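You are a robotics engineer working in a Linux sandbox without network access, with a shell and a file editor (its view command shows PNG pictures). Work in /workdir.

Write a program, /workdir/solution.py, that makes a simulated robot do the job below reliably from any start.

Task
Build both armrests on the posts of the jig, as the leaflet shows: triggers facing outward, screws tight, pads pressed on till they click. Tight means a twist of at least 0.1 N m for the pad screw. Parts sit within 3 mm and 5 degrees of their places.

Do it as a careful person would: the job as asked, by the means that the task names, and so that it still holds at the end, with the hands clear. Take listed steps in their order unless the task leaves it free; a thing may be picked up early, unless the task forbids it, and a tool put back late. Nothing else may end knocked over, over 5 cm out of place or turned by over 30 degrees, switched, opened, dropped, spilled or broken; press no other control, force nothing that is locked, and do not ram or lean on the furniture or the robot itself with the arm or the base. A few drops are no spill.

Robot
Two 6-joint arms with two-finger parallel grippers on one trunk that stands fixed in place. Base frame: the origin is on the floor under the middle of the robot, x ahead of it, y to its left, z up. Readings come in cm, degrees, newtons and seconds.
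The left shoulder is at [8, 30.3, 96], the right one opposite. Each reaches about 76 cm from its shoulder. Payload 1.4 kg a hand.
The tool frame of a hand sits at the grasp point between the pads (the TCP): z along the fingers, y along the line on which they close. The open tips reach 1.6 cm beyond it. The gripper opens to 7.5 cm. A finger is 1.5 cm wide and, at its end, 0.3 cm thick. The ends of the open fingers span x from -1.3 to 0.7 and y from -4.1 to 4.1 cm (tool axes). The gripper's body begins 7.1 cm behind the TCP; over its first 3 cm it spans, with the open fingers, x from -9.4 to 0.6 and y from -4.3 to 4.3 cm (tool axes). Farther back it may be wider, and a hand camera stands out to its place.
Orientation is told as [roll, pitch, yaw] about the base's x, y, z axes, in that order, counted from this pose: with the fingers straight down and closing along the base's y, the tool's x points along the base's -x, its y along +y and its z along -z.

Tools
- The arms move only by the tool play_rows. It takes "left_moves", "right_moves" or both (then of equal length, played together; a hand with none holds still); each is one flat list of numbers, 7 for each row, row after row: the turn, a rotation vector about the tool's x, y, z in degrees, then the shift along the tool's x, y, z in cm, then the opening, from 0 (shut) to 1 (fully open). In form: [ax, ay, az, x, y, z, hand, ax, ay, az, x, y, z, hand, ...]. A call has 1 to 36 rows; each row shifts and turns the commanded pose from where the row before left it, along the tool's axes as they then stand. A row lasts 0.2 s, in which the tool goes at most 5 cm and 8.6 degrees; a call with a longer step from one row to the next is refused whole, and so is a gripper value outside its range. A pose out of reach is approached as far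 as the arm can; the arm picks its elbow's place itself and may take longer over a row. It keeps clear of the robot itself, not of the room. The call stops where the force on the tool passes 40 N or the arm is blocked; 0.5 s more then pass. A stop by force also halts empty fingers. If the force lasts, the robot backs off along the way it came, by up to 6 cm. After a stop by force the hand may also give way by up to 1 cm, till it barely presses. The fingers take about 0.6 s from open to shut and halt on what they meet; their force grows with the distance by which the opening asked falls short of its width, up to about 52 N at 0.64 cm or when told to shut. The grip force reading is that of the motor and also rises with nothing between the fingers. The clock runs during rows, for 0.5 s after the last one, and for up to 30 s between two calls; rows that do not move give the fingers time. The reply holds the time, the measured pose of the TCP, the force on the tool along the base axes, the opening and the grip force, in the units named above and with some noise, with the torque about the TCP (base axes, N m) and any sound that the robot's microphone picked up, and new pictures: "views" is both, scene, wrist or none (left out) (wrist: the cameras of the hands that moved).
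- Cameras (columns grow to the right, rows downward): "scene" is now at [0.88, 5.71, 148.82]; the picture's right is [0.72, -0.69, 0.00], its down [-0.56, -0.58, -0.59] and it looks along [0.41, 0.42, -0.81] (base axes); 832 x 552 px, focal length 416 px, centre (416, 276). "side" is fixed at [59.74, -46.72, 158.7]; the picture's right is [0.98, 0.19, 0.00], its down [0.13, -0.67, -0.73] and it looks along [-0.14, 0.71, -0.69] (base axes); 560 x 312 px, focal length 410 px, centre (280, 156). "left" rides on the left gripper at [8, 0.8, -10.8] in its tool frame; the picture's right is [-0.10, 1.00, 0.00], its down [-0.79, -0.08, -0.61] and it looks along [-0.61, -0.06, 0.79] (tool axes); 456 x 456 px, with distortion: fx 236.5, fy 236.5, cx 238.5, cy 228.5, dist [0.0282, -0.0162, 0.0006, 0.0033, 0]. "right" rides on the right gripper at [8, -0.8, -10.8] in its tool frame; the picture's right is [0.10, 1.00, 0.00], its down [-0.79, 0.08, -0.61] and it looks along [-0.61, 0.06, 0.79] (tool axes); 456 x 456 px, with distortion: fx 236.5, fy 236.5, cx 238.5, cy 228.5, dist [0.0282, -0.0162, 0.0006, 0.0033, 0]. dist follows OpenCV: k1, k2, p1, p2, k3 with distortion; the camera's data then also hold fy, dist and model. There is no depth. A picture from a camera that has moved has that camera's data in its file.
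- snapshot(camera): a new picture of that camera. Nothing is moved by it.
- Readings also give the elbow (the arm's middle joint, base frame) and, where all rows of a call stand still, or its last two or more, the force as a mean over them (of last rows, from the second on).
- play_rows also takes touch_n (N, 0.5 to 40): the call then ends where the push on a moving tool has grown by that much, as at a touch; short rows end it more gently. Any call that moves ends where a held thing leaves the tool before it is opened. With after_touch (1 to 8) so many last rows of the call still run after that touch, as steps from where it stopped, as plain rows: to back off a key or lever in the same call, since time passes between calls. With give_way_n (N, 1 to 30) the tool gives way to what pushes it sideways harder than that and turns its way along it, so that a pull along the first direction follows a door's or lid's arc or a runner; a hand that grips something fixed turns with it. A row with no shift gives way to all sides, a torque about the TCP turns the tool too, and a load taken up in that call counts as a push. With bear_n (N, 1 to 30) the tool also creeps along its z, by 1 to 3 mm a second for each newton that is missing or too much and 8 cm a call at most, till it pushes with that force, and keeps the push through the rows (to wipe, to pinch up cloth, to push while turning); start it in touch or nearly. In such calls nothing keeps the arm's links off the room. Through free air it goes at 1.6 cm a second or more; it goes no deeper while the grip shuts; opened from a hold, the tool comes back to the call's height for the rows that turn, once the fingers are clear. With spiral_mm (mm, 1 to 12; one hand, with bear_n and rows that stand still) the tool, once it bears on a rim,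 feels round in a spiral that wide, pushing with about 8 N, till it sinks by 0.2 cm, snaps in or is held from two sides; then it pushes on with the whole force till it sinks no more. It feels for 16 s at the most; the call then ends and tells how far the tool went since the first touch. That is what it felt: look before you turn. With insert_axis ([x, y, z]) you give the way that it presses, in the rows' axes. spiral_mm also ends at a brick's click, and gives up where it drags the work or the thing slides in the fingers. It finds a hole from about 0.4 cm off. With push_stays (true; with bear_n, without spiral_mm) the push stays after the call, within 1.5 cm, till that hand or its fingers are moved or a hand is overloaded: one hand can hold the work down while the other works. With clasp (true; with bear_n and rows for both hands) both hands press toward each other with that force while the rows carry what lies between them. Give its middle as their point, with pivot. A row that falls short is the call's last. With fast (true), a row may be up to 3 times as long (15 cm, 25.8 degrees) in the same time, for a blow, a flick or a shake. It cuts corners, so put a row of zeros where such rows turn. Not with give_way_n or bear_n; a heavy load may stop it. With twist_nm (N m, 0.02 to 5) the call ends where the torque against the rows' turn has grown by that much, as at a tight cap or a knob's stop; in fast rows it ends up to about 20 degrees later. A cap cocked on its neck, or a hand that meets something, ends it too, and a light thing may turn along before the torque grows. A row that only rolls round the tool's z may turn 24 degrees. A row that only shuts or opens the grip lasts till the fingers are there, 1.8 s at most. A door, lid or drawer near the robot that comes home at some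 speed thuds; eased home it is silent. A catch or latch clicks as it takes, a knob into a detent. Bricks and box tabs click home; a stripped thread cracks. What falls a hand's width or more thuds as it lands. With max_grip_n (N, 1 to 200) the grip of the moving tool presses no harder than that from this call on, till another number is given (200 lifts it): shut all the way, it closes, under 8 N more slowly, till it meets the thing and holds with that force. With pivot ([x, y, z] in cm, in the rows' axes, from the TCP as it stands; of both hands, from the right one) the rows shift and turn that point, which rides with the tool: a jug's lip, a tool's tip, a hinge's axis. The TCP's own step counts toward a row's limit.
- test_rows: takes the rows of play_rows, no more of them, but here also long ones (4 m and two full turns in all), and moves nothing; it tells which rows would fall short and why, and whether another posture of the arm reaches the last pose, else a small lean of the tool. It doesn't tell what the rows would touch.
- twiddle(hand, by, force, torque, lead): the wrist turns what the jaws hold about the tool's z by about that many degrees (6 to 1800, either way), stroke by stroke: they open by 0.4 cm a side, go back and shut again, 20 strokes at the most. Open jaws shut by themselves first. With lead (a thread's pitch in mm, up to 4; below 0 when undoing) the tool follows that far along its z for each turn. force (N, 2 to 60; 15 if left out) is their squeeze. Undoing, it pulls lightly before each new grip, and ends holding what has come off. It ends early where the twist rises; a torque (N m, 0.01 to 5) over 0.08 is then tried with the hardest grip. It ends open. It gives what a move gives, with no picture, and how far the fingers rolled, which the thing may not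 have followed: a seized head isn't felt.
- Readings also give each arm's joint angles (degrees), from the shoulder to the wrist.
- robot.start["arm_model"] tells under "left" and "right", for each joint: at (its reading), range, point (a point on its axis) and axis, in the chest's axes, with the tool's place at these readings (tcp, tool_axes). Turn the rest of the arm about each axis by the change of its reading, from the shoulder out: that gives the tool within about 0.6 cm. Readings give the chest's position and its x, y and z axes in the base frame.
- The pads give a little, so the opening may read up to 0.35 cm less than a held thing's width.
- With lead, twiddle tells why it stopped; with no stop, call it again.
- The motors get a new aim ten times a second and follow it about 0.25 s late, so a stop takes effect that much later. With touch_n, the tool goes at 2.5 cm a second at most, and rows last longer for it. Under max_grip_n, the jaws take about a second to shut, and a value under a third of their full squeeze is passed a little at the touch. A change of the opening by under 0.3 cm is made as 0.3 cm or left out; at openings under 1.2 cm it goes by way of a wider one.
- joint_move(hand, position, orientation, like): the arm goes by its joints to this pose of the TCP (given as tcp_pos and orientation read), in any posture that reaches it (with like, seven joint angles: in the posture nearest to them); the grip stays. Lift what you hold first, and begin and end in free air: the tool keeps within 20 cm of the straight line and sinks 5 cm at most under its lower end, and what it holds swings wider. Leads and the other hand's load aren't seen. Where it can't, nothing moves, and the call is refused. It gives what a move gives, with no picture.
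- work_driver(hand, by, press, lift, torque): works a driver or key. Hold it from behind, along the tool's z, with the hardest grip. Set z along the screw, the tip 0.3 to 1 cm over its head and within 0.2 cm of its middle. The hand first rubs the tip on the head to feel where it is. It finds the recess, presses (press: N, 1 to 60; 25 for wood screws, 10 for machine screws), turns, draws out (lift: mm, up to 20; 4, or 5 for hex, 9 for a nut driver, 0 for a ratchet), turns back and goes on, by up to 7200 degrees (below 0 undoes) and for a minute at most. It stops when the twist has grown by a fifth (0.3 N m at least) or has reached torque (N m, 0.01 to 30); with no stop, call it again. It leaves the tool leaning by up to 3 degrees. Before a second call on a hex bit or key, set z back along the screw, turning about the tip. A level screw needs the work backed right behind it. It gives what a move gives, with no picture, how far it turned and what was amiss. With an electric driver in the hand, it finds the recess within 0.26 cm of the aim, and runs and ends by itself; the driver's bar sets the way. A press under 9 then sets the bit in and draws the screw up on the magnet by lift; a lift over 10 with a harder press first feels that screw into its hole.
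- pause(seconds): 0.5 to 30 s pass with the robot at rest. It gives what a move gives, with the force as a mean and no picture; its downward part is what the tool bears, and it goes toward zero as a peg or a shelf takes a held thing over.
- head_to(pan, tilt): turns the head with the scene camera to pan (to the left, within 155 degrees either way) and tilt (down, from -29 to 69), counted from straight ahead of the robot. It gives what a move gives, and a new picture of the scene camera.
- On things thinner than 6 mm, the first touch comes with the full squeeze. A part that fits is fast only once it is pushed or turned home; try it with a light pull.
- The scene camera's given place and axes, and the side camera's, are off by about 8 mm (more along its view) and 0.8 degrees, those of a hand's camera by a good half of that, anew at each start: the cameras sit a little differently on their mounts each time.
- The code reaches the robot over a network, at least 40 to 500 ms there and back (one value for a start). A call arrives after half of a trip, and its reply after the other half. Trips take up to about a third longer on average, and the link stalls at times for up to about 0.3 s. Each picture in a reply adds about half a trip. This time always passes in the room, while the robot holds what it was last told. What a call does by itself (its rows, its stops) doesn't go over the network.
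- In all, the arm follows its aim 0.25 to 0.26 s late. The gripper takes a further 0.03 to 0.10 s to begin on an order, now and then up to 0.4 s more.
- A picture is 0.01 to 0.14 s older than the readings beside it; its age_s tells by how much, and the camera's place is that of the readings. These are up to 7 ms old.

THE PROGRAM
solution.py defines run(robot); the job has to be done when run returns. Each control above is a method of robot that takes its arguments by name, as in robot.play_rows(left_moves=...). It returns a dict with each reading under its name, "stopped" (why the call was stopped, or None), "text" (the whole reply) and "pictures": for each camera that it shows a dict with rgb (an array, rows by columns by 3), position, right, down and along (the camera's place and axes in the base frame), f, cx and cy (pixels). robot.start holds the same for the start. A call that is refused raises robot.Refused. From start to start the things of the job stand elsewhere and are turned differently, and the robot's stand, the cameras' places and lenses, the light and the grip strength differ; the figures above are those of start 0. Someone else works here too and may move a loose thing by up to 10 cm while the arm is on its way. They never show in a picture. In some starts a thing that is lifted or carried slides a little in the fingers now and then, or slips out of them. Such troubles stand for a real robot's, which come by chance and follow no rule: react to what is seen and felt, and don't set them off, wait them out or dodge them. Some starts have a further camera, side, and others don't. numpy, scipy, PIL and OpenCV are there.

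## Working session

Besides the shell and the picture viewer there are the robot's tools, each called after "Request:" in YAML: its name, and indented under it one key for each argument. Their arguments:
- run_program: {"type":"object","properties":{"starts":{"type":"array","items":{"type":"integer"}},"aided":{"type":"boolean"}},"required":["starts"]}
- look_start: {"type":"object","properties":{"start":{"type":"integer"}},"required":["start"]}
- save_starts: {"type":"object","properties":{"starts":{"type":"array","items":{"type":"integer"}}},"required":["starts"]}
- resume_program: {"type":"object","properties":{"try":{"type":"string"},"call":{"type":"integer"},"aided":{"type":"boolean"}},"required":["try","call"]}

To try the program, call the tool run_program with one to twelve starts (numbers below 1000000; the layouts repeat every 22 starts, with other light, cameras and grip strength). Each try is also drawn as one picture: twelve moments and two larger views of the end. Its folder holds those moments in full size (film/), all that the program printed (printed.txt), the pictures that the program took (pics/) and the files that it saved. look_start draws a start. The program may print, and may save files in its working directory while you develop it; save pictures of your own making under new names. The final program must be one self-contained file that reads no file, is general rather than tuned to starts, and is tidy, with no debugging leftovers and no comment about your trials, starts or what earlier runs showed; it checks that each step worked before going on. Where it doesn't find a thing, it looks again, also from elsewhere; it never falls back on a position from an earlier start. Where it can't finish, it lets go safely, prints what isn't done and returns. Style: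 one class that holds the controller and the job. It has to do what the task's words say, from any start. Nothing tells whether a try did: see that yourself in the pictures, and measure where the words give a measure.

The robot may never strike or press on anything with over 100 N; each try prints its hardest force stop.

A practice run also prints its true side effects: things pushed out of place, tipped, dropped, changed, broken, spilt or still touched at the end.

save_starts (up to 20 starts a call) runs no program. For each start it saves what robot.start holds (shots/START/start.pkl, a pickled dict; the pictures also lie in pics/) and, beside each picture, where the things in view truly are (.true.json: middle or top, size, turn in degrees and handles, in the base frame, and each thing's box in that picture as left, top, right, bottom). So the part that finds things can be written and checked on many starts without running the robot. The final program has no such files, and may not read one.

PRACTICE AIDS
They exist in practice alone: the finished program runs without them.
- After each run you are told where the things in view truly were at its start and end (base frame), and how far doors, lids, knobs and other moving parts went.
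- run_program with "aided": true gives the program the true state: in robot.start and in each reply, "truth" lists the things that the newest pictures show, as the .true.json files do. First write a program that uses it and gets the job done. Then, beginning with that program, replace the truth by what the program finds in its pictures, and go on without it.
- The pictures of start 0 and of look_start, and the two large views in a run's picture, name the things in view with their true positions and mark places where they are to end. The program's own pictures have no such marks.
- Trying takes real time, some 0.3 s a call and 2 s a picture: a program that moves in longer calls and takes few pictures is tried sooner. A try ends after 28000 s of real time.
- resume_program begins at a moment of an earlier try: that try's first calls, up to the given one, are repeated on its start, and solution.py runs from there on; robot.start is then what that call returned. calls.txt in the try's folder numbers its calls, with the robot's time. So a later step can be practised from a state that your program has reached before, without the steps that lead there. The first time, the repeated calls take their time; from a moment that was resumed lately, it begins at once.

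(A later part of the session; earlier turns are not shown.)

```bash
cd /workdir; cat src/a_geo.py | sed -n 1,219p | grep -v '^$' | head -190; cat t_top.py | head -30
```

```text
import itertools
from functools import partial
import cv2
import numpy as np
from scipy.ndimage import median_filter
from scipy.optimize import least_squares
from scipy.spatial import ConvexHull
from scipy.spatial.transform import Rotation
class Record:
    """Named values; two records are equal only if they are the same one."""
    def __init__(self, **values):
        vars(self).update(values)
# ---------------------------------------------------------------- poses (cm, degrees, 4 x 4 matrices)
X, Y, Z = range(3)
TABLE = 74.0
def rot(axis, degrees):
    a = np.radians(np.asarray(degrees, float))
    pose = np.zeros(a.shape + (4, 4)) + np.eye(4)
    i, j = (axis + 1) % 3, (axis + 2) % 3
    pose[..., i, i] = pose[..., j, j] = np.cos(a)
    pose[..., j, i], pose[..., i, j] = np.sin(a), -np.sin(a)
    return pose
def shift(x=0.0, y=0.0, z=0.0):
    p = np.stack(np.broadcast_arrays(x, y, z), -1)
    pose = np.zeros(p.shape[:-1] + (4, 4)) + np.eye(4)
    pose[..., :3, 3] = p
    return pose
def flat(x, y, yaw, z=TABLE):
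    return shift(x, y, z) @ rot(Z, yaw)
def inv(pose):
    return np.linalg.inv(pose)
def apply(pose, points):
    points = np.asarray(points, float)
    if points.ndim == 1:
        return pose[..., :3, :3] @ points + pose[..., :3, 3]
    return points @ np.swapaxes(pose[..., :3, :3], -1, -2) + pose[..., None, :3, 3]
def from_step(step):
    """The pose of six numbers: a shift and a rotation vector."""
    pose = shift(*step[:3])
    pose[:3, :3] = cv2.Rodrigues(np.radians(step[3:]))[0]
    return pose
def to_step(pose):
    return np.concatenate([pose[..., :3, 3], Rotation.from_matrix(pose[..., :3, :3]).as_rotvec(degrees=True)], -1)
def yaw_of(pose):
    return np.degrees(np.arctan2(pose[..., 1, 0], pose[..., 0, 0]))
def norm(v):
    return np.linalg.norm(v, axis=-1)
def first(entry):
    return entry[0]
def unit(v):
    return v / (norm(v)[..., None] + 1e-12)
# ---------------------------------------------------------------- the arms
SIDES = {'left': 1, 'right': -1}
LIMITS = np.array([[-140, 165], [-85, 115], [16, 172], [-85, 85], [5, 175], [-115, 115]], float)
FINGERS_DOWN = np.diag([-1.0, 1.0, -1.0, 1.0])
FULL_OPENING = 7.5
STIFFNESS = np.radians([80, 80, 80, 10, 10, 10])
SWEEP = np.array([0.8, 0.8, 0.6, 0.3, 0.25, 0.15])
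PARKED = np.array([-115, 12, 72, 62, 90, 0.0])
BACKLASH = np.array([0.14, 0.02, 0, 0, 0.01, 0.05])
SHOULDER_SAG = np.array([0, 0, -0.15, 0, -0.55, 0])
VIEW_NOISE = [0.06, 0.06, 0.06, 0.14, 0.14, 0.14]
# Place of the jig, then for each arm: joint offsets, shoulder pose, camera mount, backlash of the first joint.
CALIBRATION_DOUBT = np.r_[2, 2, 1, np.tile([1.5, 0.5, 0.7, 2.7, 1.7, 2, 0.2, 0.2, 0.3, 0.4, 0.4, 0.05,
                                            0.06, 0.04, 0.04, 0.1, 0.18, 0.1, 0.07], 2)]
HAND_DOUBT = [0.12, 0.12, 0.12, 0.25, 0.25, 0.25]
GRIP_DOUBT = [0.15, 0.06, 0.15, 2.5, 3, 2.5]
AXIAL_GRIP_DOUBT = [0.12, 0.06, 0.07, 2, 2.5, 2]
SEAT_DOUBT = [0.05, 0.05, 0.05, 0.4, 0.4, 0.4]
NUDGES = np.vstack([np.zeros(6), 0.01 * np.eye(6)])
FRICTION_PLAY = np.array([0.22, 0.1, 0.28, 0.35, 0.3, 0.3])
FRICTION_BY_REACH = np.array([0, 0.016, 0, 0, 0, 0])
WRIST = np.arange(6) > 2
TREMOR = [1.0, 0.9, 0.8, 0.65, 0.5, 0.4, 0, 0]
def link_poses(arm, q):
    """Poses of upper arm, forearm, wrist and tool for joint angles q (..., 6)."""
    side, q = arm.side, np.moveaxis(np.asarray(q, float), -1, 0)
    upper = arm.base @ rot(Z, -side * q[0]) @ shift(x=2) @ rot(Y, q[1])
    fore = upper @ shift(z=26.4) @ rot(Y, q[2])
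    wrist = fore @ shift(-6, 0, 24.5) @ rot(Y, q[3])
    tool = wrist @ shift(z=7.4) @ rot(X, side * (90 - q[4])) @ rot(Z, -side * q[5]) @ shift(4.4, 0, 16.63)
    return upper, fore, wrist, tool
def forward(arm, q):
    return link_poses(arm, q)[3]
def inverse(arm, tool):
    """Joint angles for tool poses (..., 4, 4); nan where the arm is too short."""
    side, tool = arm.side, inv(arm.base) @ tool
    wrist = apply(tool, [-4.4, 0, -16.63])
    heading = np.degrees(np.arctan2(wrist[..., 1], wrist[..., 0]))
    local = rot(Z, -heading) @ tool
    pitch = np.degrees(np.arctan2(local[..., 0, 2], local[..., 2, 2])) % 360
    lean = -np.degrees(np.arcsin(np.clip(local[..., 1, 2], -1, 1)))
    roll = yaw_of(rot(X, -lean) @ rot(Y, -pitch) @ local)
    out = np.hypot(wrist[..., 0], wrist[..., 1]) - 2 - 7.4 * np.sin(np.radians(pitch))
    up = wrist[..., 2] - 7.4 * np.cos(np.radians(pitch))
    upper, fore = 26.4, np.hypot(6, 24.5)
    cosine = (out ** 2 + up ** 2 - upper ** 2 - fore ** 2) / (2 * upper * fore)
    bend = np.arccos(np.where(abs(cosine) <= 1, cosine, np.nan))
    shoulder = np.degrees(np.arctan2(out, up) - np.arctan2(fore * np.sin(bend), upper + fore * np.cos(bend)))
    elbow = np.degrees(bend + np.arctan2(6, 24.5))
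    return np.stack([-side * heading, shoulder, elbow, pitch - shoulder - elbow, 90 - side * lean, -side * roll], -1)
def joint_torques(arm, q, point, force):
    """Torques (N m) at the joints from a force at a point of the tool."""
    spots = apply(forward(arm, q + NUDGES), point)
    return (spots[1:] - spots[0]) @ force / np.radians(1)
def joint_room(q):
    """Degrees left to the nearest joint limit or to the straight elbow; negative if out of reach."""
    room = np.minimum(q - LIMITS[:, 0], LIMITS[:, 1] - q) - [0, 0, 8, 0, 0, 0]
    return np.nan_to_num(room.min(-1), nan=-99)
def beads(a, b, count, radius):
    return np.c_[np.linspace(a, b, count), np.full(count, radius)]
def finger_beads():
    """Points on one shut finger; its thickness grows along y."""
    levels = np.r_[1.55, 1.1, np.arange(0.8, -1.4, -0.3), -1.8, -3.3, -4.5, -5.1, -6.6]
    known = [-5.1, -4.5, -3.3, -1.8, -0.9, 0, 1.55]
    backs = np.interp(levels, known, [-9.4, -7, -5, -3.3, -2.5, -1.75, -0.45])
    thick = np.interp(levels, known, [2.2, 2.0, 1.55, 1.1, 0.8, 0.55, 0.3])
    return np.vstack([beads([0.65, y, z], [back, y, z], int(2 + (0.65 - back) / 2.2), np.clip(-0.15 * (z + 1.5), 0, 0.7))
                      for z, back, t in zip(levels, backs, thick) for y in (0, t)])
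FINGER = finger_beads()
GRIPPER = np.vstack([beads([x, -3.4, -7.9], [x, 3.4, -7.9], 4, 1.1) for x in (-0.3, -3, -5.8, -8.6)] + [
    beads([-4.4, 0, -11], [-4.4, 0, -17.5], 3, 3.4), beads([-8.4, -1, -10], [-8.4, 1, -10], 2, 1.5),
    beads([0, 0, -12.1], [6, 0, -12.1], 4, 1.0), beads([8.7, -0.6, -12], [8.7, 0.6, -12], 2, 1.9)])
PALM = GRIPPER + [0, 0, 0, 0.8]
ARM = [beads([0, 0, 8], [0, 0, 26.4], 4, 4.8), beads([-5, 0, 4], [-6, 0, 24.5], 5, 4.6),
       np.vstack([beads([0, 0, 4], [0, 0, 7.4], 2, 4.5), beads([-4.5, 0, 7.4], [-7.4, 0, 7.4], 2, 4.2), [-3, 0, 3, 4]])]
TRUNK = [shift(4, 0, -60)] * 2, np.array([[20.7, 38, 41], [20.7, 45, 28.5]])
def hand_beads(opening):
    finger = FINGER + [0, opening / 2, 0, 0]
    return np.vstack([finger, finger * [1, -1, 1, 1], PALM])
def bulk(opening=FULL_OPENING):
    """Spheres on the gripper's body, and the corners of its fingers."""
    corners = ((0.7, opening / 2 + 0.35, 1.6), (0.7, opening / 2 + 2.25, -5.1), (-9.4, opening / 2 + 2.25, -5.1))
    return np.vstack([GRIPPER] + [beads([x, -y, z], [x, y, z], 2, 0) for x, y, z in corners])
def place_beads(pose, spheres):
    centres = apply(pose, spheres[:, :3])
    return np.concatenate([centres, np.broadcast_to(spheres[:, 3:], centres.shape[:-1] + (1,))], -1)
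def altitude(tool):
    """How high the lowest part of a hand is over the table."""
    spheres = place_beads(tool, bulk())
    return (spheres[..., 2] - spheres[..., 3]).min(-1) - TABLE
def box_gap(spheres, frames, halves):
    """Least gap between spheres (..., n, 4) and boxes, given by inverse poses and half sizes."""
    gap = np.full(spheres.shape[:-2], 99.0)
    low, high = spheres.reshape(-1, 4).min(0), spheres.reshape(-1, 4).max(0)
    for frame, half in zip(frames, halves):
        centre = -frame[:3, 3] @ frame[:3, :3]
        reach = half @ abs(frame[:3, :3]) + high[3] + 4
        if (centre + reach > low[:3]).all() and (centre - reach < high[:3]).all():
            d = abs(spheres[..., :3] @ frame[:3, :3].T + frame[:3, 3]) - half
            gap = np.minimum(gap, (norm(np.maximum(d, 0)) + np.minimum(d.max(-1), 0) - spheres[..., 3]).min(-1))
    return gap
def pinch(x, y, low, heading, tilt):
    """A tool pose with a level closing line, the fingertips over (x, y) and their lowest corner at low."""
    pose = rot(Z, heading) @ rot(Y, -tilt) @ FINGERS_DOWN
    middle = apply(pose, [0.1, 0, 1.1])
    lowest = apply(pose, [[0.65, 0, 1.55], [-0.45, 0, 1.55]])[:, 2].min()
    return shift(x - middle[0], y - middle[1], low - lowest) @ pose
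from devb import *
from vis0 import tile
def prep(f):
    c=pickle.load(open(f,'rb'));v=c['view'];others=[t for t in c['things'] if t is not c['thing']]
    fixed=[t for t in others if not t.loose and t.kind in('jig','column','trigger','plate')]
    c['res']=fit([(v,t) for t in fixed],others,(5,4,3,2,2),6);c['others']=others;c['share']=c['res'][fixed.index(c['plate'])]
    return c
if __name__=='__main__':
    ims=[];lab=[]
    for f in sorted(sum((glob.glob('runs/%s_*/top_*.pkl'%a) for a in sys.argv[1:]),[])):
        c=prep(f);v=c['view'];ims.append(overlay(v,[c['plate']],box=around(v,c['place'][:3,3],36),sc=2.5,gam=.9));lab.append(f[5:8]+f.split('top')[1][:-4]+' %.2f'%c['share'][1])
    tile(ims,8,labels=lab)
```

```bash
cd /workdir; cat > t_top6.py <<'E'
from t_top5 import *
R=[feats(a['view'],a['hole'],1.5,.5,.2,pre=.7) for a in A]
cls=np.array([0 if not a['truth'] else 2 if a['truth'][1]>20 else 1 for a in A])
idx=[k for k in np.argsort([-r[1] for r in R]) if R[k][3]>-.8][:24]
ims=[];lab=[]
for k in idx:
    g=R[k][5];im=cv2.resize(np.uint8(np.clip(128+g*150,0,255)),(180,180),interpolation=cv2.INTER_CUBIC);ims.append(np.dstack([im]*3));lab.append('%s c%d %.0f a%d'%(A[k]['tag'],cls[k],R[k][1]*1000,R[k][2]))
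    print(lab[-1],np.round([A[k]['steep'],A[k]['d'],A[k]['share'][1],R[k][0],R[k][3]],2))
tile(ims,6,labels=lab)
E
python3 t_top6.py; grep -n "def tile" -A10 vis0.py | head -14
```

```text
073_82@749 c2 84 a45 [ 0.82 20.83  0.7   0.04  0.28]
081_-1_-3_6 c2 77 a285 [ 0.94 15.81  0.63  0.08 -0.32]
073_87@1320 c1 64 a95 [ 0.94 15.46  0.53  0.13  0.36]
073_81@695 c2 62 a90 [ 0.85 23.76  0.87  0.06  0.37]
073_87@1362 c1 57 a185 [ 0.94 15.56  0.56  0.14  0.67]
081_-1_-3_4 c2 57 a315 [ 0.93 16.21  0.77  0.08 -0.16]
073_81@710 c2 56 a85 [ 0.85 23.73  0.87  0.06  0.35]
073_83@1317 c1 51 a180 [ 0.91 20.94  0.5   0.1   0.14]
081_-1_-3_3 c2 48 a300 [ 1.   15.06  0.85  0.13 -0.53]
081_-1_-3_5 c2 41 a295 [ 0.99 17.29  0.77  0.13 -0.05]
081_-1_-3_0 c2 36 a300 [ 0.97 19.52  0.62  0.08 -0.2 ]
081_-1_-3_2 c2 29 a295 [ 0.99 19.8   0.93  0.11 -0.38]
073_81@1717 c1 21 a335 [ 0.88 16.9   0.69  0.07  0.21]
073_81@1682 c1 19 a150 [ 0.88 16.87  0.66  0.07  0.19]
080_-1_-3_4 c1 16 a350 [ 0.99 17.18  0.95  0.11 -0.41]
070_71@546 c1 14 a340 [ 0.92 19.54  0.79  0.1   0.04]
073_82@568 c1 14 a195 [ 0.84 20.6   0.85  0.08 -0.24]
070_75@694 c1 13 a205 [ 0.91 20.24  0.57  0.08  0.42]
073_83@1380 c1 12 a10 [ 0.8  19.29  0.51  0.12  0.42]
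073_83@1393 c1 12 a140 [ 0.88 18.22  0.46  0.11  0.1 ]
070_71@530 c1 12 a330 [ 0.91 19.51  0.81  0.1  -0.03]
070_71@530 c1 12 a205 [ 0.83 21.48  0.81  0.1   0.41]
070_71@563 c1 11 a315 [ 0.92 19.57  0.61  0.09  0.29]
080_-1_-3_1 c1 11 a210 [ 0.99 18.84  0.91  0.11 -0.33]
39:def tile(ims,cols,out='v/a.png',labels=None):
40-    h=max(i.shape[0] for i in ims); w=max(i.shape[1] for i in ims)
41-    S=np.zeros((h*((len(ims)+cols-1)//cols),w*cols,3),np.uint8)
42-    for k,i in enumerate(ims):
43-        r,c=divmod(k,cols); S[r*h:r*h+i.shape[0],c*w:c*w+i.shape[1]]=i
44-        if labels: cv2.putText(S,str(labels[k]),(c*w+3,r*h+14),0,0.45,(0,255,255),1)
45-    cv2.imwrite(out,S)
```

View /workdir/v/a.png

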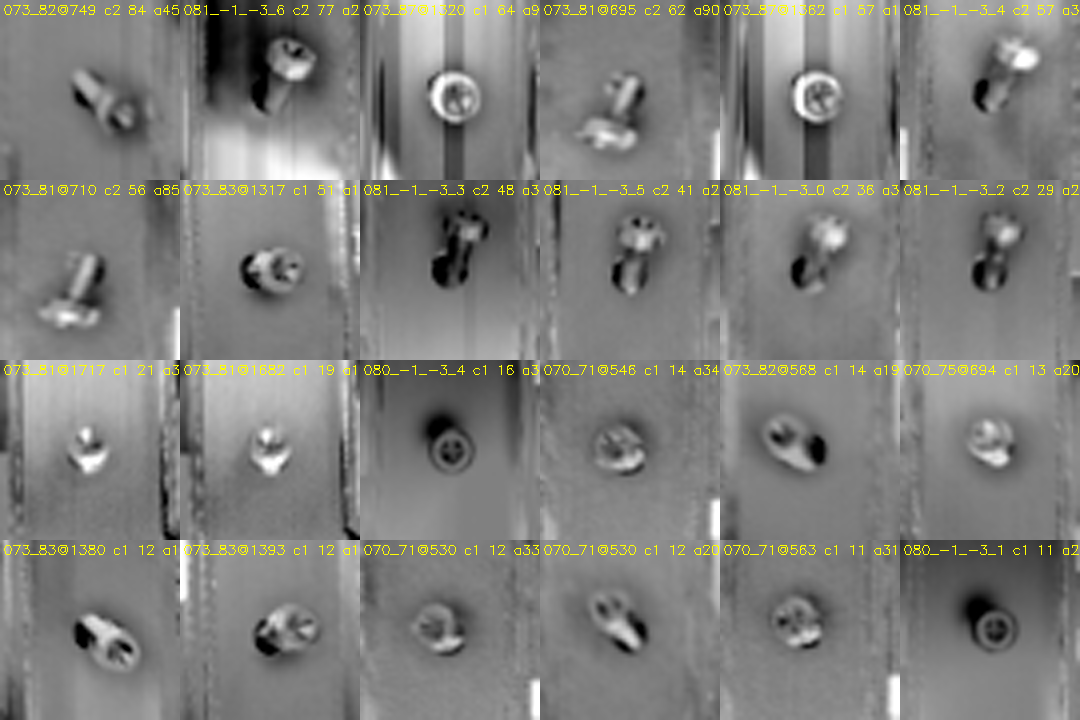

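```bash
cd /workdir; cat > t_top7.py <<'E'
from t_top3 import *
A=[a for a in A if a['share'][1]>.45 and a['tag']!='073_77@726']
def feats(view, hole, sig=1.5, rad=.5, cap=.2, m1=.7,m2=.65, z=1.4,edge=1.55):
    x, y = np.meshgrid(*[np.arange(-2.2, 2.25, 0.1)] * 2)
    grey = brightness(view, hole, np.c_[x.ravel(), y.ravel(), np.zeros(x.size)]).reshape(x.shape)
    detail = grey - cv2.GaussianBlur(grey, (0, 0), sig)
    detail = np.minimum(abs(detail - np.median(detail, axis=0)), cap)
    eye = apply(inv(hole), world(view.camera)[:3, 3])
    def away(pose):
        head = apply(pose, [0, 0, 0.2]);spot = eye + (head - eye) * eye[2] / (eye[2] - head[2])
        return np.hypot(x - spot[0], y - spot[1])
    free=(away(shift(z=.68))>m1)&(np.hypot(x,y)>m2)&(abs(x)<edge)&(abs(x+1.1*eye[0]/eye[2])<edge)
    ring = [(detail*free)[m].sum()/((free&m).sum()+15) for a in range(0, 360, 5) for m in [away(rot(Z, a) @ rot(Y, 65) @ shift(z=z))<rad]]
    r=np.hypot(x,y)
    return detail[away(shift(z=.68))<.5].mean(), max(ring), 5 * np.argmax(ring), np.percentile(grey[r < .3], 70)-np.median(grey[(r>.7)&(r<1.2)])
if __name__=='__main__':
    cls=np.array([0 if not a['truth'] else 2 if a['truth'][1]>20 else 1 for a in A]);print(np.bincount(cls))
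    R=np.array([feats(a['view'],a['hole'])[:4] for a in A]);print(np.round(np.sort(R[:,3])[:40],2));cls[R[:,3]<-.8]=0;print(np.bincount(cls),'hole grey',np.sort(R[cls==0,3])[-3:],np.sort(R[cls>0,3])[:3],'head detail',np.sort(R[cls==1,0])[:4])
    for sig,rad,(m1,m2) in itertools.product((1,1.5),(.4,.5),((.7,.65),(.8,.75),(.9,.85),(1,.9))):
        R=np.array([feats(a['view'],a['hole'],sig,rad,.2,m1,m2)[:4] for a in A])
        s,l=np.sort(R[cls==1,1]),np.sort(R[cls==2,1]);print(sig,rad,m1,'stand',np.round(s[[-1,-2,-4,-8,-30]]*1000),'lying',np.round(l[[0,1,2,3,-1]]*1000),'ratio %.2f'%(l[:2].mean()/s[-2:].mean()),R[cls==2,2])
E
python3 t_top7.py
```

```text
[16 54 16]
[-2.28 -2.17 -2.03 -2.02 -2.02 -1.99 -1.82 -1.74 -1.61 -1.61 -1.52 -1.51 -1.43 -1.3  -1.27 -1.22 -1.22 -1.2  -1.19 -1.16 -1.14 -0.95 -0.68 -0.42 -0.34 -0.3  -0.22 -0.21
 -0.19 -0.19 -0.1  -0.06 -0.02 -0.02  0.04  0.05  0.07  0.08  0.08  0.08]
[22 54 10] hole grey [-1.16 -1.14 -0.95] [-0.68 -0.42 -0.34] head detail [0.06 0.07 0.07 0.07]
1 0.4 0.7 stand [19. 10.  8.  7.  4.] lying [17. 23. 31. 34. 67.] ratio 1.34 [ 70.  95.  45. 285. 285. 310. 305. 310. 290. 290.]
1 0.4 0.8 stand [19. 10.  8.  7.  4.] lying [17. 23. 31. 34. 67.] ratio 1.36 [ 70.  95.  45. 285. 285. 310. 305. 310. 290. 290.]
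1 0.4 0.9 stand [12. 10.  8.  7.  4.] lying [17. 23. 31. 34. 66.] ratio 1.73 [ 70.  95.  45. 285. 285. 310. 305. 310. 290. 290.]
1 0.4 1 stand [12. 10.  8.  7.  4.] lying [17. 23. 31. 34. 67.] ratio 1.75 [ 70.  95.  50. 285. 285. 310. 305. 310. 290. 290.]
1 0.5 0.7 stand [33. 13.  8.  7.  4.] lying [19. 23. 33. 35. 61.] ratio 0.91 [ 85.  85.  40. 295. 290. 305. 300. 315. 290. 290.]
1 0.5 0.8 stand [26. 11.  8.  7.  4.] lying [19. 23. 33. 35. 63.] ratio 1.15 [ 85.  85.  40. 295. 290. 305. 300. 315. 290. 290.]
1 0.5 0.9 stand [12. 11.  8.  7.  4.] lying [19. 23. 33. 35. 63.] ratio 1.86 [ 85.  85.  40. 295. 290. 305. 300. 315. 290. 290.]
1 0.5 1 stand [12. 10.  8.  7.  4.] lying [19. 23. 33. 35. 64.] ratio 1.86 [ 85.  85.  40. 295. 290. 310. 300. 315. 290. 290.]
1.5 0.4 0.7 stand [32. 15. 14. 10.  6.] lying [26. 35. 40. 43. 91.] ratio 1.29 [ 80.  95.  45. 285. 300. 290. 305. 310. 290. 285.]
1.5 0.4 0.8 stand [32. 14. 14. 10.  6.] lying [26. 35. 40. 43. 92.] ratio 1.31 [ 80.  95.  45. 285. 300. 290. 305. 310. 290. 285.]
1.5 0.4 0.9 stand [22. 14. 13. 10.  6.] lying [26. 35. 40. 43. 89.] ratio 1.65 [ 80.  95.  45. 285. 300. 290. 305. 310. 290. 285.]
1.5 0.4 1 stand [21. 14. 13. 10.  6.] lying [26. 35. 40. 43. 90.] ratio 1.71 [ 80.  95.  50. 285. 300. 290. 305. 310. 290. 285.]
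1.5 0.5 0.7 stand [50. 19. 15. 11.  7.] lying [29. 36. 41. 45. 86.] ratio 0.95 [ 85.  85.  45. 300. 290. 305. 300. 315. 290. 285.]
1.5 0.5 0.8 stand [41. 15. 14. 11.  7.] lying [29. 36. 41. 45. 88.] ratio 1.16 [ 85.  85.  40. 300. 290. 305. 300. 315. 290. 285.]
1.5 0.5 0.9 stand [25. 15. 13. 11.  6.] lying [29. 36. 41. 45. 87.] ratio 1.62 [ 85.  85.  40. 300. 290. 305. 300. 315. 290. 285.]
1.5 0.5 1 stand [20. 15. 13. 11.  6.] lying [28. 36. 41. 45. 88.] ratio 1.82 [ 85.  85.  45. 295. 290. 310. 300. 315. 290. 285.]
```

```bash
cd /workdir; cat > e_a.py <<'E'
from ed import *
between('b4_detect.py','def clutter(','def patches(','''def plate_floor(view, plate, others):
    """A grid of places (x + iy) on the floor of a plate, how bright they are, and which of them the view shows."""
    x, y = np.meshgrid(np.arange(-2.2, 2.25, 0.1), np.arange(-6.8, 6.85, 0.1))
    floor = np.c_[x.ravel(), y.ravel(), np.full(x.size, 0.2)]
    shown = in_view(view, apply(plate.pose, floor), others, 0.3).reshape(x.shape)
    return x + 1j * y, brightness(view, plate.pose, floor).reshape(x.shape), shown & (abs(x) < 1.65)


def clutter(view, plate, others):
    """How strongly something stands out against the floor of a loose plate, and where along the plate that is."""
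    spots, grey, plain = plate_floor(view, plate, others)
    plain &= (abs(spots) > 0.97) & (abs(spots - 3.6j) > 0.66) & (abs(spots + 3.6j) > 0.66)
    odd = plain * np.minimum(abs(grey - median_filter(grey, (55, 1), mode='mirror')), 0.5)
    odd = cv2.GaussianBlur(odd, (0, 0), 3.5, borderType=cv2.BORDER_CONSTANT)
    return odd.max(), spots.flat[odd.argmax()].imag


def stray_screw(view, plate, hole):
    """Whether a hole of a mounted plate is empty; how strongly a screw shows that lies in the plate and not in the hole, and its pose."""
    spots, grey, plain = plate_floor(view, plate, [])
    eye = apply(inv(plate.pose), world(view.camera)[:3, 3])
    # Where the rays pass the heights of a lying screw's head, of a standing one's, and of the flanges.
    lying, standing, rim = (spots + (complex(*eye[:2]) - spots) * height / eye[2] for height in (0.65, 0.88, 1.1))
    beside = abs(spots - 1j * hole)
    empty = np.percentile(grey[beside < 0.3], 70) < np.median(grey[abs(beside - 0.95) < 0.25]) - 0.85
    plain &= (abs(spots.real) < 1.55) & (abs(rim.real) < 1.55) & (abs(spots.imag) < 6.6) & (abs(spots) > 1.15)
    for place in (3.6j, -3.6j):
        plain &= (abs(spots - place) > 0.9) & (abs(standing - place) > 1)
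    detail = grey - cv2.GaussianBlur(grey, (0, 0), 1.5)
    detail = plain * np.minimum(abs(detail - np.median(detail, axis=0)), 0.2)
    head = np.float32(np.hypot(*np.ogrid[-5:6, -5:6]) < 5)
    strength = cv2.filter2D(detail, -1, head) / (cv2.filter2D(np.float32(plain), -1, head) + 15) * (empty | (abs(lying - 1j * hole) < 1.6))
    place = lying.flat[strength.argmax()]
    tip = np.average(lying, weights=detail ** 2 * (abs(lying - place) < 1.8) + 1e-9) if abs(place - 1j * hole) > 1.8 else 1j * hole
    pose = plate.pose @ flat(place.real, place.imag, np.angle(place - tip, deg=True), 0.32) @ shift(x=-0.25) @ SCREW_LYING
    return empty, strength.max(), pose


''')
E
cat ed.py; python3 e_a.py; cat > t_top8.py <<'E'
from t_top3 import *
A=[a for a in A if a['share'][1]>.45 and a['tag']!='073_77@726']
R=[]
for a in A:
    v=a['view'];v.robot_parts=[];v.rgb=v.colour
    P=body('plate',a['hole']@shift(0,-3.6,-.2));e,s,pose=stray_screw(v,P,3.6);l=inv(a['hole'])@pose
    R.append((e,s,0 if not a['truth'] else 2 if a['truth'][1]>20 else 1,*l[:3,3],np.degrees(np.arctan2(l[1,2],l[0,2]))%360))
R=np.array(R)
print('stand',np.sort(R[(R[:,2]==1)&(R[:,0]==0),1])[::-1][:12]*1000,R[R[:,2]==1,0].sum());print(R[(R[:,2]==2)&(R[:,0]==0),1:]*[1000,1,1,1,1,1]);print('empty',R[R[:,0]==1,1]*1000)
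E
python3 t_top8.py
```

```text
def sub(p,a,b):
    p='/workdir/src/'+p;s=open(p).read();assert a in s,(p,a);open(p,'w').write(s.replace(a,b))
def between(p,a,b,new):
    p='/workdir/src/'+p;s=open(p).read();i=s.index(a);j=s.index(b,i) if b else len(s);open(p,'w').write(s[:i]+new+s[j:])
stand [25.74 24.32 21.36 20.3  14.37 14.11 14.01 13.83 13.79 13.49 11.96 11.86] 0.0
[[ 84.49   2.     0.08   0.67   0.6   83.13]
 [ 91.3    2.     0.08   0.78   0.6   83.93]
 [ 94.1    2.     0.91   0.79   0.6   41.27]
 [ 53.52   2.     0.32  -0.71   0.6  294.32]
 [ 75.45   2.     0.3   -0.78   0.6  290.78]
 [ 57.15   2.     0.3   -0.63   0.6  295.35]
 [ 75.64   2.     0.32  -0.7    0.6  294.59]
 [ 75.66   2.     0.45  -0.57   0.6  308.17]
 [ 70.44   2.     0.35  -0.67   0.6  297.45]
 [ 98.24   2.     0.32  -0.8    0.6  291.89]]
empty [ 22.97   8.72  53.69  54.75   9.39   6.72  11.51  66.96  64.51 101.61  69.53 103.7   80.53 102.31  88.11  15.56  19.64  21.09  10.2   11.16   9.76  12.2 ]
```

```bash
cd /workdir; grep -n "^def body" -A12 src/b3_vision.py; grep -n "fallen" src/*.py | grep -v "has_fallen\|d_look\|b1_sh"; cat > e_b.py <<'E'
from ed import *
sub('b4_detect.py','''    tip = np.average(lying, weights=detail ** 2 * (abs(lying - place) < 1.8) + 1e-9) if abs(place - 1j * hole) > 1.8 else 1j * hole
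    pose = plate.pose @ flat(place.real, place.imag, np.angle(place - tip, deg=True), 0.32) @ shift(x=-0.25) @ SCREW_LYING
    return empty, strength.max(), pose
''','''    middle, back = (np.average(lying, weights=detail * (abs(lying - place) < 1.8) + 1e-9), 0.4) if empty else (1j * hole, 1.27)
    pose = plate.pose @ flat(middle.real, middle.imag, np.angle(place - middle, deg=True), 0.32) @ shift(x=back) @ SCREW_LYING
    return strength.max(), pose, empty
''')
sub('b4_detect.py','''    """Whether a hole of a mounted plate is empty; how strongly a screw shows that lies in the plate and not in the hole, and its pose."""''',
'''    """How strongly a screw shows that has toppled out of a hole of a mounted plate, its pose, and whether the hole is empty."""''')
between('d_look.py','    def examine(','    def look_at(','''    def look_down(self, place, distance, steep=0.93):
        """A hand's view of a place from about a distance above; None if there is no way to one."""
        distance = max(distance, self.headroom() + 14)
        for extra in (0, 7, 15):
            options = []
            for arm in self.arms.values():
                if not arm.held:
                    q, rays = self.viewpoints(arm, place, distance - 3 + extra, distance + 3 + extra)
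                    merits = np.minimum(unit(rays)[:, 2], steep) + 0.1 * np.sign(place[1]) * arm.side - 0.0007 * norm(q - self.joints(arm))
                    for spot in disc(*place, 1.2)[::4]:
                        covered = hidden(place + rays, spot, [(thing, 0) for thing in self.things if not thing.loose])
                        merits -= 0.12 * covered * (not covered.all())
                    for spot, ray in self.vain_looks:
                        merits -= 0.3 * (norm(spot - place) < 4) * np.maximum(1 - 2 * norm(unit(rays) - ray), 0)
                    options += [(merit + self.random.uniform(0, 0.05), arm, goal) for merit, goal in zip(merits, q)]
            if options and (max(options, key=first)[0] > 0.5 or extra == 15):
                _, arm, goal = max(options, key=first)
                self.park(self.other(arm))
                arm.opening = FULL_OPENING
                return self.go_and_look(arm, goal)
        return None

    def look_elsewhere(self, view, place):
        """Let later looks at a place come from other sides than this view."""
        self.vain_looks.append((place, unit(world(view.camera)[:3, 3] - place)))

    def align(self, view):
        """Set a hand's view true by the jig and what is mounted on it; returns the share of each one's outline that is seen."""
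        fixed = [thing for thing in self.things if not thing.loose and thing.kind in ('jig', 'column', 'trigger', 'plate')]
        return dict(zip(fixed, fit([(view, thing) for thing in fixed], self.things, (5, 4, 3, 2, 2), 6)[:, 1]))

    def examine(self, place, distance):
        """Look down on a place from close by, and take stock there; returns the view, if there is a way to one."""
        self.unseen[norm(self.cells - place) < 10] *= 0.5
        view = self.look_down(place, distance)
        if view:
            self.take_stock(view, place, 13)
            near = (norm(self.cells - place) < 12) & (norm(self.cells - world(view.camera)[:3, 3]) < 31)
            self.unseen[near & in_view(view, self.cells, self.things)] *= 0.05
        return view

''')
sub('d_look.py','''            if seen:
                break
            self.vain_looks += [(place, unit(world(view.camera)[:3, 3] - place))] if view else []
''','''            if seen or not view:
                break
            self.look_elsewhere(view, place)
''')
between('f_job.py','    def pick(','        self.trust(arm, view.hand)','''    def spot(self, view, thing):
        """Find a part anew in the view of the hand that is about to take it."""
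        kind, others = thing.kind, [other for other in self.things if other is not thing]
        options, least = [], (0.5 if kind in SHINY else 0.65) - 0.15 * has_fallen(thing)
        for pose in [thing.pose] + [pose for _, pose in detect(view, kind, others, thing.pose[:3, 3], 1.5, int(kind in SHINY), RESTS[kind])]:
            part = resting(kind, shift(*(pose - thing.pose)[:2, 3]) @ thing.pose, 0.5, 3)
            view.hand.step = np.zeros(6)
            seen, share = fit([(view, part)], others + [part], (4, 3, 2, 2), 5)[0]
            options.append((share if seen > 5 else least, world(part), view.hand.step))
        share, pose, view.hand.step = max(options, key=first)
        self.note('pre-grasp', np.array([o[0] for o in options]), pose[:3,3]-thing.pose[:3,3], view.hand.step, pictures=[(view, [body(kind, pose)])])
        if share < least:
            self.forget(thing)
            raise Trouble('the %s is no longer where it was' % kind)
        thing.pose = pose

    def pick(self, arm, thing, grasp):
        kind = thing.kind
        self.park(self.other(arm))
        above = inverse(arm, shift(z=3.5) @ thing.pose @ grasp.approach)
        arm.opening = next((opening for opening in (7.5, 6, 4.5, 3) if opening > grasp.opening
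                            and self.clearance(arm, above, opening) > 1), grasp.opening)
        view = self.go_and_look(arm, above)
        if astray(thing):
            self.align(view)
        else:
            self.spot(view, thing)
''')
sub('b1_shapes.py','''def righted(thing):''','''def astray(thing):
    """Whether a thing is a screw that lies loose in a mounted plate."""
    return thing.kind == 'screw' and thing.loose and thing.pose[2, 3] > TABLE + 5


def righted(thing):''')
sub('f_job.py','''        self.jaws(arm, arm.width + room)
        self.line(arm, shift(*way) @ self.tool(arm), learn=0, hold=2)
''','''        self.jaws(arm, arm.width + room)
        self.line(arm, shift(*way) @ self.tool(arm), learn=0, shake=room > 0.5, hold=2)
''')
between('f_job.py','            elif thing.kind == \'screw\':\n                # Fingertips','    def seated(','''            elif thing.kind == 'screw':
                # Fingertips that open on the plate's floor catch in it and throw the plate off.
                gap = apply(inv(seat.host.pose @ seat.offset) @ self.tool(arm), FINGER[:, :3])[:, 2].min()
                self.relax(arm, FINGERTIPS, [0, 0, np.clip(1.2 - 4 * gap, 0, 0.8)])
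                self.note('relaxed', gap, apply(inv(seat.host.pose @ seat.offset) @ self.tool(arm), FINGER[:, :3])[:, 2].min())
            self.note('down', self.miss(arm, seat))
            self.release(arm, [0, 0, 3.5])
            if thing.kind == 'screw':
                self.unsure = arm, thing
            if self.unsure or self.seated(arm, thing, seat):
                return
        self.forget(thing)
        raise Trouble('the %s does not stay in its seat' % thing.kind)

    def check_seat(self):
        """Look whether the part that is in doubt rests in its seat."""
        arm, thing = self.unsure
        thing.seat.post.parts.pop(thing.seat.name, None)
        thing.loose = True
        self.park(self.other(arm))
        if thing.kind == 'screw':
            self.check_screw(thing, thing.seat)
        elif not self.seated(arm, thing, thing.seat, (1, 2), 0.15):
            self.forget(thing)
        self.unsure = None

    def check_screw(self, screw, seat):
        """Look down into a plate. A screw that stands in its hole counts as mounted, and one that has toppled is taken back to the table."""
        plate, place, findings = seat.post.parts['plate'], seat.host.pose @ seat.offset, []
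        self.things = [thing for thing in self.things if thing is not screw and not astray(thing)]
        for _ in range(6):
            view = self.look_down(apply(place, [0, 0, 0.5]), 16, 0.98)
            if view is None:
                raise Trouble('there is no way to look into the plate')
            share = self.align(view)[plate]
            if share > 0.42:
                findings.append(stray_screw(view, plate, np.copysign(3.6, (inv(plate.pose) @ place)[1, 3])))
            self.note('SCREW', share, findings and (round(findings[-1][0], 3), findings[-1][2]), view.arm.name, unit(world(view.camera)[:3, 3] - place[:3, 3])[2], pictures=[(view, [plate, body('screw', findings[-1][1] if findings and findings[-1][0] > 0.035 else place @ shift(z=0.68))])])
            if len(findings) == 3 or len(findings) == 1 and findings[0][0] < 0.022 and not findings[0][2]:
                break
            self.look_elsewhere(view, place[:3, 3])
        if not findings:
            for name in ('plate', *holes(seat.post)):
                self.forget(seat.post.parts.pop(name, screw))
            return
        strength, pose, _ = sorted(findings, key=first)[len(findings) // 2]
        if strength > 0.037:
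            stray = body('screw', pose)
            stray.loose = stray.sure = True
            self.things.append(stray)
            move = self.choose_move(stray, [seat], False)
            if move is None:
                raise Trouble('no hand gets at the screw in the plate')
            self.note('RETRIEVE', move.arm.name, move.cost, bool(move.grasp.twists), inverse(move.arm, pose @ move.grasp.approach))
            self.pick(move.arm, stray, move.grasp)
            self.put_down(move.arm, move.target)
        elif np.mean([empty for _, _, empty in findings]) > 0.5:
            self.forget(screw)
        else:
            self.things.append(screw)
            self.count_in(screw, seat, place)

    def count_in(self, thing, seat, pose):
        thing.pose = thing.usual = pose @ shift(z=seat.part.stand)
        thing.loose, seat.post.parts[seat.name] = False, thing

''')
sub('f_job.py','''                    thing.pose = thing.usual = place @ from_step(found) @ shift(z=part.stand)
                    thing.loose, seat.post.parts[seat.name] = False, thing
''','''                    self.count_in(thing, seat, place @ from_step(found))
''')
sub('f_job.py','''        if thing.kind == 'screw' and overall(results[1 + fixed.index(thing.seat.post.parts['plate'])]) < 0.5:
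            return 0, guess
''','')
sub('f_job.py','''for guess, roam in ((place @ shift(z=part.stand), 0), (let_go, 0)''','''for guess, roam in ((place, 0), (let_go, 0)''')
sub('f_job.py','''over < part.stand + 0.4:''','''over < 0.4:''')
sub('c_motion.py','self.driver, self.fallen,','self.driver, self.unsure,')
sub('c_motion.py','thing.pose, self.fallen =','thing.pose, self.unsure =')
sub('c_motion.py','''    def hoist(self''','''    def relax(self, arm, point, force):
        """Shake the wrist about where it stands till it no longer strains, but for a force at a point of the tool."""
        arm.load = WRIST * self.lead(arm, self.joints(arm), (point, force))
        aim = arm.read + ~WRIST * np.clip(arm.aim - arm.read, -0.5, 0.5) + arm.load
        self.play(arm, [aim + (-1) ** k * size * np.array([0, 0, 0, 1.5, 1.5, 0]) for k, size in enumerate([1, 1] + TREMOR)])

    def hoist(self''')
sub('g_main.py',"[('see where a part has fallen', self.check_fall)] * bool(self.fallen)","[('see whether a part is in its seat', self.check_seat)] * bool(self.unsure)")
sub('g_main.py','''        for post, hole in screws:
            for _ in range(3):''','''        for post, hole in screws:
            self.unsure = arm, post.parts[hole]
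            for _ in range(3):''')
sub('g_main.py','''                raise Trouble('a screw does not come tight')
''','''                raise Trouble('a screw does not come tight')
        self.unsure = None
''')
E
python3 e_b.py; sed -i "s/setdefault('fallen',None)/setdefault('unsure',None)/" devb.py; python3 -c "import devb"
cat > rel_code.py <<'E'
gapf=lambda:apply(inv(seat.host.pose @ seat.offset) @ D.tool(arm), FINGER[:, :3])[:, 2].min()
D.note('before',D.miss(arm,seat),gapf(),arm.aim-arm.read);show('b')
D.relax(arm,FINGERTIPS,[0,0,0.8]);D.note('relaxed',D.miss(arm,seat),gapf(),arm.aim-arm.read);show('r')
D.release(arm,[0,0,3.5]);show('up');D.unsure=arm,thing;D.check_seat();D.note(list(post.parts))
E
```

```text
4:def body(kind, pose, parent=None, sigma=None):
5-    """Something with a pose, given in its parent's frame; sigma says how far a fit may shift and turn it."""
6-    return Record(kind=kind, pose=pose, usual=pose, parent=parent, sigma=sigma, step=np.zeros(6), loose=False, sure=False, tries=0)
7-
8-
9-def world(item):
10-    pose = item.pose @ from_step(item.step) if item.step.any() else item.pose
11-    return pose if item.parent is None else world(item.parent) @ pose
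12-
13-
14-def lineage(item):
15-    return [] if item is None else [item] + lineage(item.parent)
16-
src/b4_detect.py:102:    """A body that may slide and turn on the table; a fallen column may also lean on something."""
src/c_motion.py:8:        self.driver, self.fallen, self.counted, self.setbacks = None, None, False, 0
src/c_motion.py:139:            thing.pose, self.fallen = thing.seat.host.pose @ thing.seat.offset, (arm, thing)
src/e_plan.py:64:        """The first carry of the cheapest way to one of the seats, or for a fallen part onto its feet.
src/f_job.py:367:        """Look whether a part that slipped over its seat has fallen into it."""
src/f_job.py:368:        (arm, thing), self.fallen = self.fallen, None
src/g_main.py:120:        steps = [('see where a part has fallen', self.check_fall)] * bool(self.fallen)
```

Request:
resume_program:
  try: "073_start81"
  call: 556
  aided: true

```text
start 81: the program ran to its end; ended at 1687 s after 11 calls; force stops 0; side effects: none; picture: runs/082_start81/film.png
truly, at the start (base frame, cm): arm column middle [53.0, 12.6, 78.2], turned -160.0 degrees; height trigger middle [28.6, 18.0, 74.8], turned -32.0 degrees; trigger spring middle [37.9, 25.6, 74.9], turned 23.0 degrees; pad plate middle [51.2, 24.0, 74.5], turned -90.0 degrees; arm column middle [44.3, -20.6, 78.2], turned 93.0 degrees; height trigger middle [31.6, -25.9, 74.8], turned 36.0 degrees; trigger spring middle [32.3, -20.9, 74.9], turned 37.0 degrees; pad plate middle [53.4, -29.0, 74.5], turned -87.0 degrees; pad screw middle [59.8, -19.1, 74.4], turned -14.0 degrees; pad screw middle [48.5, 3.3, 74.4], turned 9.0 degrees; arm pad middle [53.7, 39.2, 75.4], turned -43.0 degrees; pad screw middle [46.9, 23.7, 74.7],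 turned 77.0 degrees; pad screw middle [37.8, -15.6, 74.4], turned 172.0 degrees; arm pad middle [40.6, -40.0, 75.4], turned -109.0 degrees; short gas lift middle [36.6, 71.5, 84.1], turned -90.0 degrees; cross screwdriver middle [55.5, 70.2, 84.1], turned -90.0 degrees
truly, at the end (base frame, cm): arm column middle [55.6, -10.0, 81.7], turned -90.0 degrees; height trigger middle [55.5, -11.4, 85.1], turned -90.0 degrees; trigger spring middle [55.6, 4.1, 85.8], turned -7.0 degrees; pad plate middle [55.7, 4.1, 86.4], turned -89.0 degrees; arm column middle [55.6, 4.0, 81.7], turned 91.0 degrees; height trigger middle [55.6, 5.4, 85.1], turned 91.0 degrees; trigger spring middle [55.5, -10.1, 85.8], turned -17.0 degrees; pad plate middle [55.5, -10.1, 86.4], turned -91.0 degrees; pad screw middle [59.2, 4.0, 86.3], turned -174.0 degrees; pad screw middle [59.2, -10.1, 86.3], turned -173.0 degrees; arm pad middle [53.7, 39.2, 75.4], turned -43.0 degrees; pad screw middle [27.8, -10.8, 74.4], turned -153.0 degrees; pad screw middle [52.0, -10.0, 86.3], turned 178.0 degrees; arm pad middle [40.6, -40.0, 75.4], turned -109.0 degrees; electric cross screwdriver middle [70.0, -18.8, 89.9], turned -90.0 degrees; cross screwdriver middle [70.0, -27.3, 84.1], turned -90.0 degrees
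truly, parts that move: way bar (green end pushed in: it drives in; red: o slides from -5 (shut) to 5 (open) mm: 5 at the start, 5 to 5 on the way, 5 at the end; electric cross screwdriver shaft turns from 0 (shut) to 360 (open) degrees: 0 at the start, 0 to 0 on the way, 0 at the end
```

```bash
cd /workdir; sh rr.sh
```

```text
556 before [0.06 -0.17 0.82] 0.34 [0.06 0.05 -0.13 0.04 -0.01 -0.03]
558 SHOW b tips [50 -11 87] w 0.96 [] [('pla', [55.5, -10.1, 86.4], -90.0, 0), ('scr', [59.2, -10.1, 86.3], -173.0, 0), ('scr', [51.9, -10.1, 86.5], 176.0, 1)]
559 relaxed [-0.04 0.08 0.98] 0.49 [0.09 -0.02 -0.10 0.03 0.03 -0.01]
561 SHOW r tips [51 -11 87] w 0.96 [] [('pla', [55.5, -10.1, 86.4], -91.0, 0), ('scr', [59.2, -10.1, 86.3], -173.0, 0), ('scr', [52.1, -10.0, 86.6], 176.0, 1)]
565 SHOW up tips [50 -11 90] w 1.44 [] [('pla', [55.5, -10.1, 86.4], -91.0, 0), ('scr', [59.2, -10.1, 86.3], -173.0, 0), ('scr', [52.0, -10.0, 86.3], 178.0, 0)]
567 SCREW 0.90 (np.float32(0.008), np.False_) right 0.98
567 ['column', 'trigger', 'spring', 'plate', 3.6, -3.6]
567 END t=1687 real=25 cpu=2
```

```bash
cd /workdir; cat > rel_code.py <<'E'
D.hoist(arm,FINGERTIPS,.3);D.line(arm,shift(-.7,.15,0.05)@D.tool(arm),learn=0);D.note('miss',D.miss(arm,seat));show('aside');D.release(arm,[0,0,3.5]);show('up')
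D.unsure=arm,thing;D.check_seat();D.note(list(post.parts),[(t.pose[:3,3]) for t in D.loose('screw')]);D.tell('screw',D.loose('screw')[-1].pose[:3,3],'right')
E
```

```text
(no output)
```

Request:
resume_program:
  try: "073_start81"
  call: 556
  aided: true

```text
start 81: the program ran to its end; ended at 1747 s after 28 calls; force stops 0; side effects: none; picture: runs/083_start81/film.png
truly, at the start (base frame, cm): arm column middle [53.0, 12.6, 78.2], turned -160.0 degrees; height trigger middle [28.6, 18.0, 74.8], turned -32.0 degrees; trigger spring middle [37.9, 25.6, 74.9], turned 23.0 degrees; pad plate middle [51.2, 24.0, 74.5], turned -90.0 degrees; arm column middle [44.3, -20.6, 78.2], turned 93.0 degrees; height trigger middle [31.6, -25.9, 74.8], turned 36.0 degrees; trigger spring middle [32.3, -20.9, 74.9], turned 37.0 degrees; pad plate middle [53.4, -29.0, 74.5], turned -87.0 degrees; pad screw middle [59.8, -19.1, 74.4], turned -14.0 degrees; pad screw middle [48.5, 3.3, 74.4], turned 9.0 degrees; arm pad middle [53.7, 39.2, 75.4], turned -43.0 degrees; pad screw middle [46.9, 23.7, 74.7], turned 77.0 degrees; pad screw middle [37.8, -15.6, 74.4], turned 172.0 degrees; arm pad middle [40.6, -40.0, 75.4], turned -109.0 degrees; short gas lift middle [36.6, 71.5, 84.1], turned -90.0 degrees; cross screwdriver middle [55.5, 70.2, 84.1], turned -90.0 degrees
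truly, at the end (base frame, cm): arm column middle [55.6, -10.0, 81.7], turned -91.0 degrees; height trigger middle [55.5, -11.3, 85.1], turned -92.0 degrees; trigger spring middle [55.6, 4.1, 85.8], turned -7.0 degrees; pad plate middle [55.7, 4.1, 86.4], turned -89.0 degrees; arm column middle [55.6, 4.0, 81.7], turned 91.0 degrees; height trigger middle [55.6, 5.4, 85.1], turned 91.0 degrees; trigger spring middle [55.5, -10.0, 85.8], turned -19.0 degrees; pad plate middle [55.4, -10.0, 86.4], turned -92.0 degrees; pad screw middle [59.2, -10.1, 86.3], turned -173.0 degrees; arm pad middle [53.7, 39.2, 75.4], turned -43.0 degrees; pad screw middle [27.8, -10.8, 74.4], turned -153.0 degrees; pad screw middle [35.4, -18.5, 74.4], turned 172.0 degrees; arm pad middle [40.6, -40.0, 75.4], turned -109.0 degrees; way bar (green end pushed in: it drives in; red: o middle [69.5, -18.8, 84.8], slid to 0.5 (shut -0.5, open 0.5); electric cross screwdriver shaft middle [70.1, -18.8, 79.5], turned to 0.0 degrees (shut 0.0, open 360.0); edge strip middle [54.1, -49.0, 74.4], turned -90.0 degrees
truly, parts that move: way bar (green end pushed in: it drives in; red: o slides from -5 (shut) to 5 (open) mm: 5 at the start, 5 to 5 on the way, 5 at the end; electric cross screwdriver shaft turns from 0 (shut) to 360 (open) degrees: 0 at the start, 0 to 0 on the way, 0 at the end
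```

```bash
cd /workdir; sh rr.sh | grep -v settle
```

```text
559 miss [-0.07 -0.46 1.34]
561 SHOW aside tips [50 -11 88] w 0.96 [] [('pla', [55.4, -10.1, 86.4], -90.0, 0), ('scr', [59.2, -10.1, 86.3], -173.0, 0), ('scr', [51.6, -10.0, 87.0], 176.0, 2)]
565 SHOW up tips [50 -11 91] w 1.44 [] [('pla', [55.4, -10.1, 86.4], -90.0, 0), ('scr', [59.2, -10.1, 86.3], -173.0, 0), ('scr', [52.4, -10.2, 86.5], -150.0, 69)]
567 SCREW 0.82 (np.float32(0.066), np.False_) right 0.98
568 SCREW 0.77 (np.float32(0.094), np.False_) right 0.93
571 SCREW 0.87 (np.float32(0.055), np.False_) right 0.91
571 RETRIEVE right 8.50 True [18 44 67 51 65 -52]
576 gripped [-0.00 0.00 -0.10 -0.02 0.38 0.16] 0.33 13.20
577 SLOW right [48 -12 100] [34 -20 80] [34 -20 78]
580   probe 0.58 0.38 0 [-0.22 -0.10] 1.30
581   probe 0.58 0.40 0.20 [-0.24 -0.07] 1.30
583 ['column', 'trigger', 'spring', 'plate', 3.6] [array([ 26.21, -11.53,  74.48]), array([ 34.45, -20.33,  74.48])]
584 TRUTH screw [([35.4, -18.5, 74.4], 172.0, 78, {})]
584 END t=1746 real=83 cpu=14
```

```bash
cd /workdir; ls runs/083_start81/*.jpg runs/083_start81/pics; python3 - <<'E'
from devb import *
from vis0 import tile
fs=sorted(glob.glob('runs/083_start81/o*SCREW*.jpg'))
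ims=[cv2.imread(f) for f in fs]
L=readlog('083_start81')
for k,e in enumerate(L):
    if e[2].get('pictures') and 'right' in e[2]['pictures'] and k>12: 
        print(k); 
        if len(ims)<6: ims.append(cv2.resize(np.uint8(e[2]['pictures']['right']['rgb'])[...,::-1],(460,460)))
tile(ims,3)
E
```

```text
runs/083_start81/o567_SCREW_0.jpg
runs/083_start81/o568_SCREW_0.jpg
runs/083_start81/o571_SCREW_0.jpg

runs/083_start81/pics:
622_right.json
622_right.png
623_left.json
623_left.png
626_right.json
626_right.png
627_left.json
627_left.png
629_right.json
629_right.png
630_right.json
630_right.png
631_right.json
631_right.png
633_right.json
633_right.png
634_right.json
634_right.png
646_right.json
646_right.png
519
523
526
527
528
530
531
543
```

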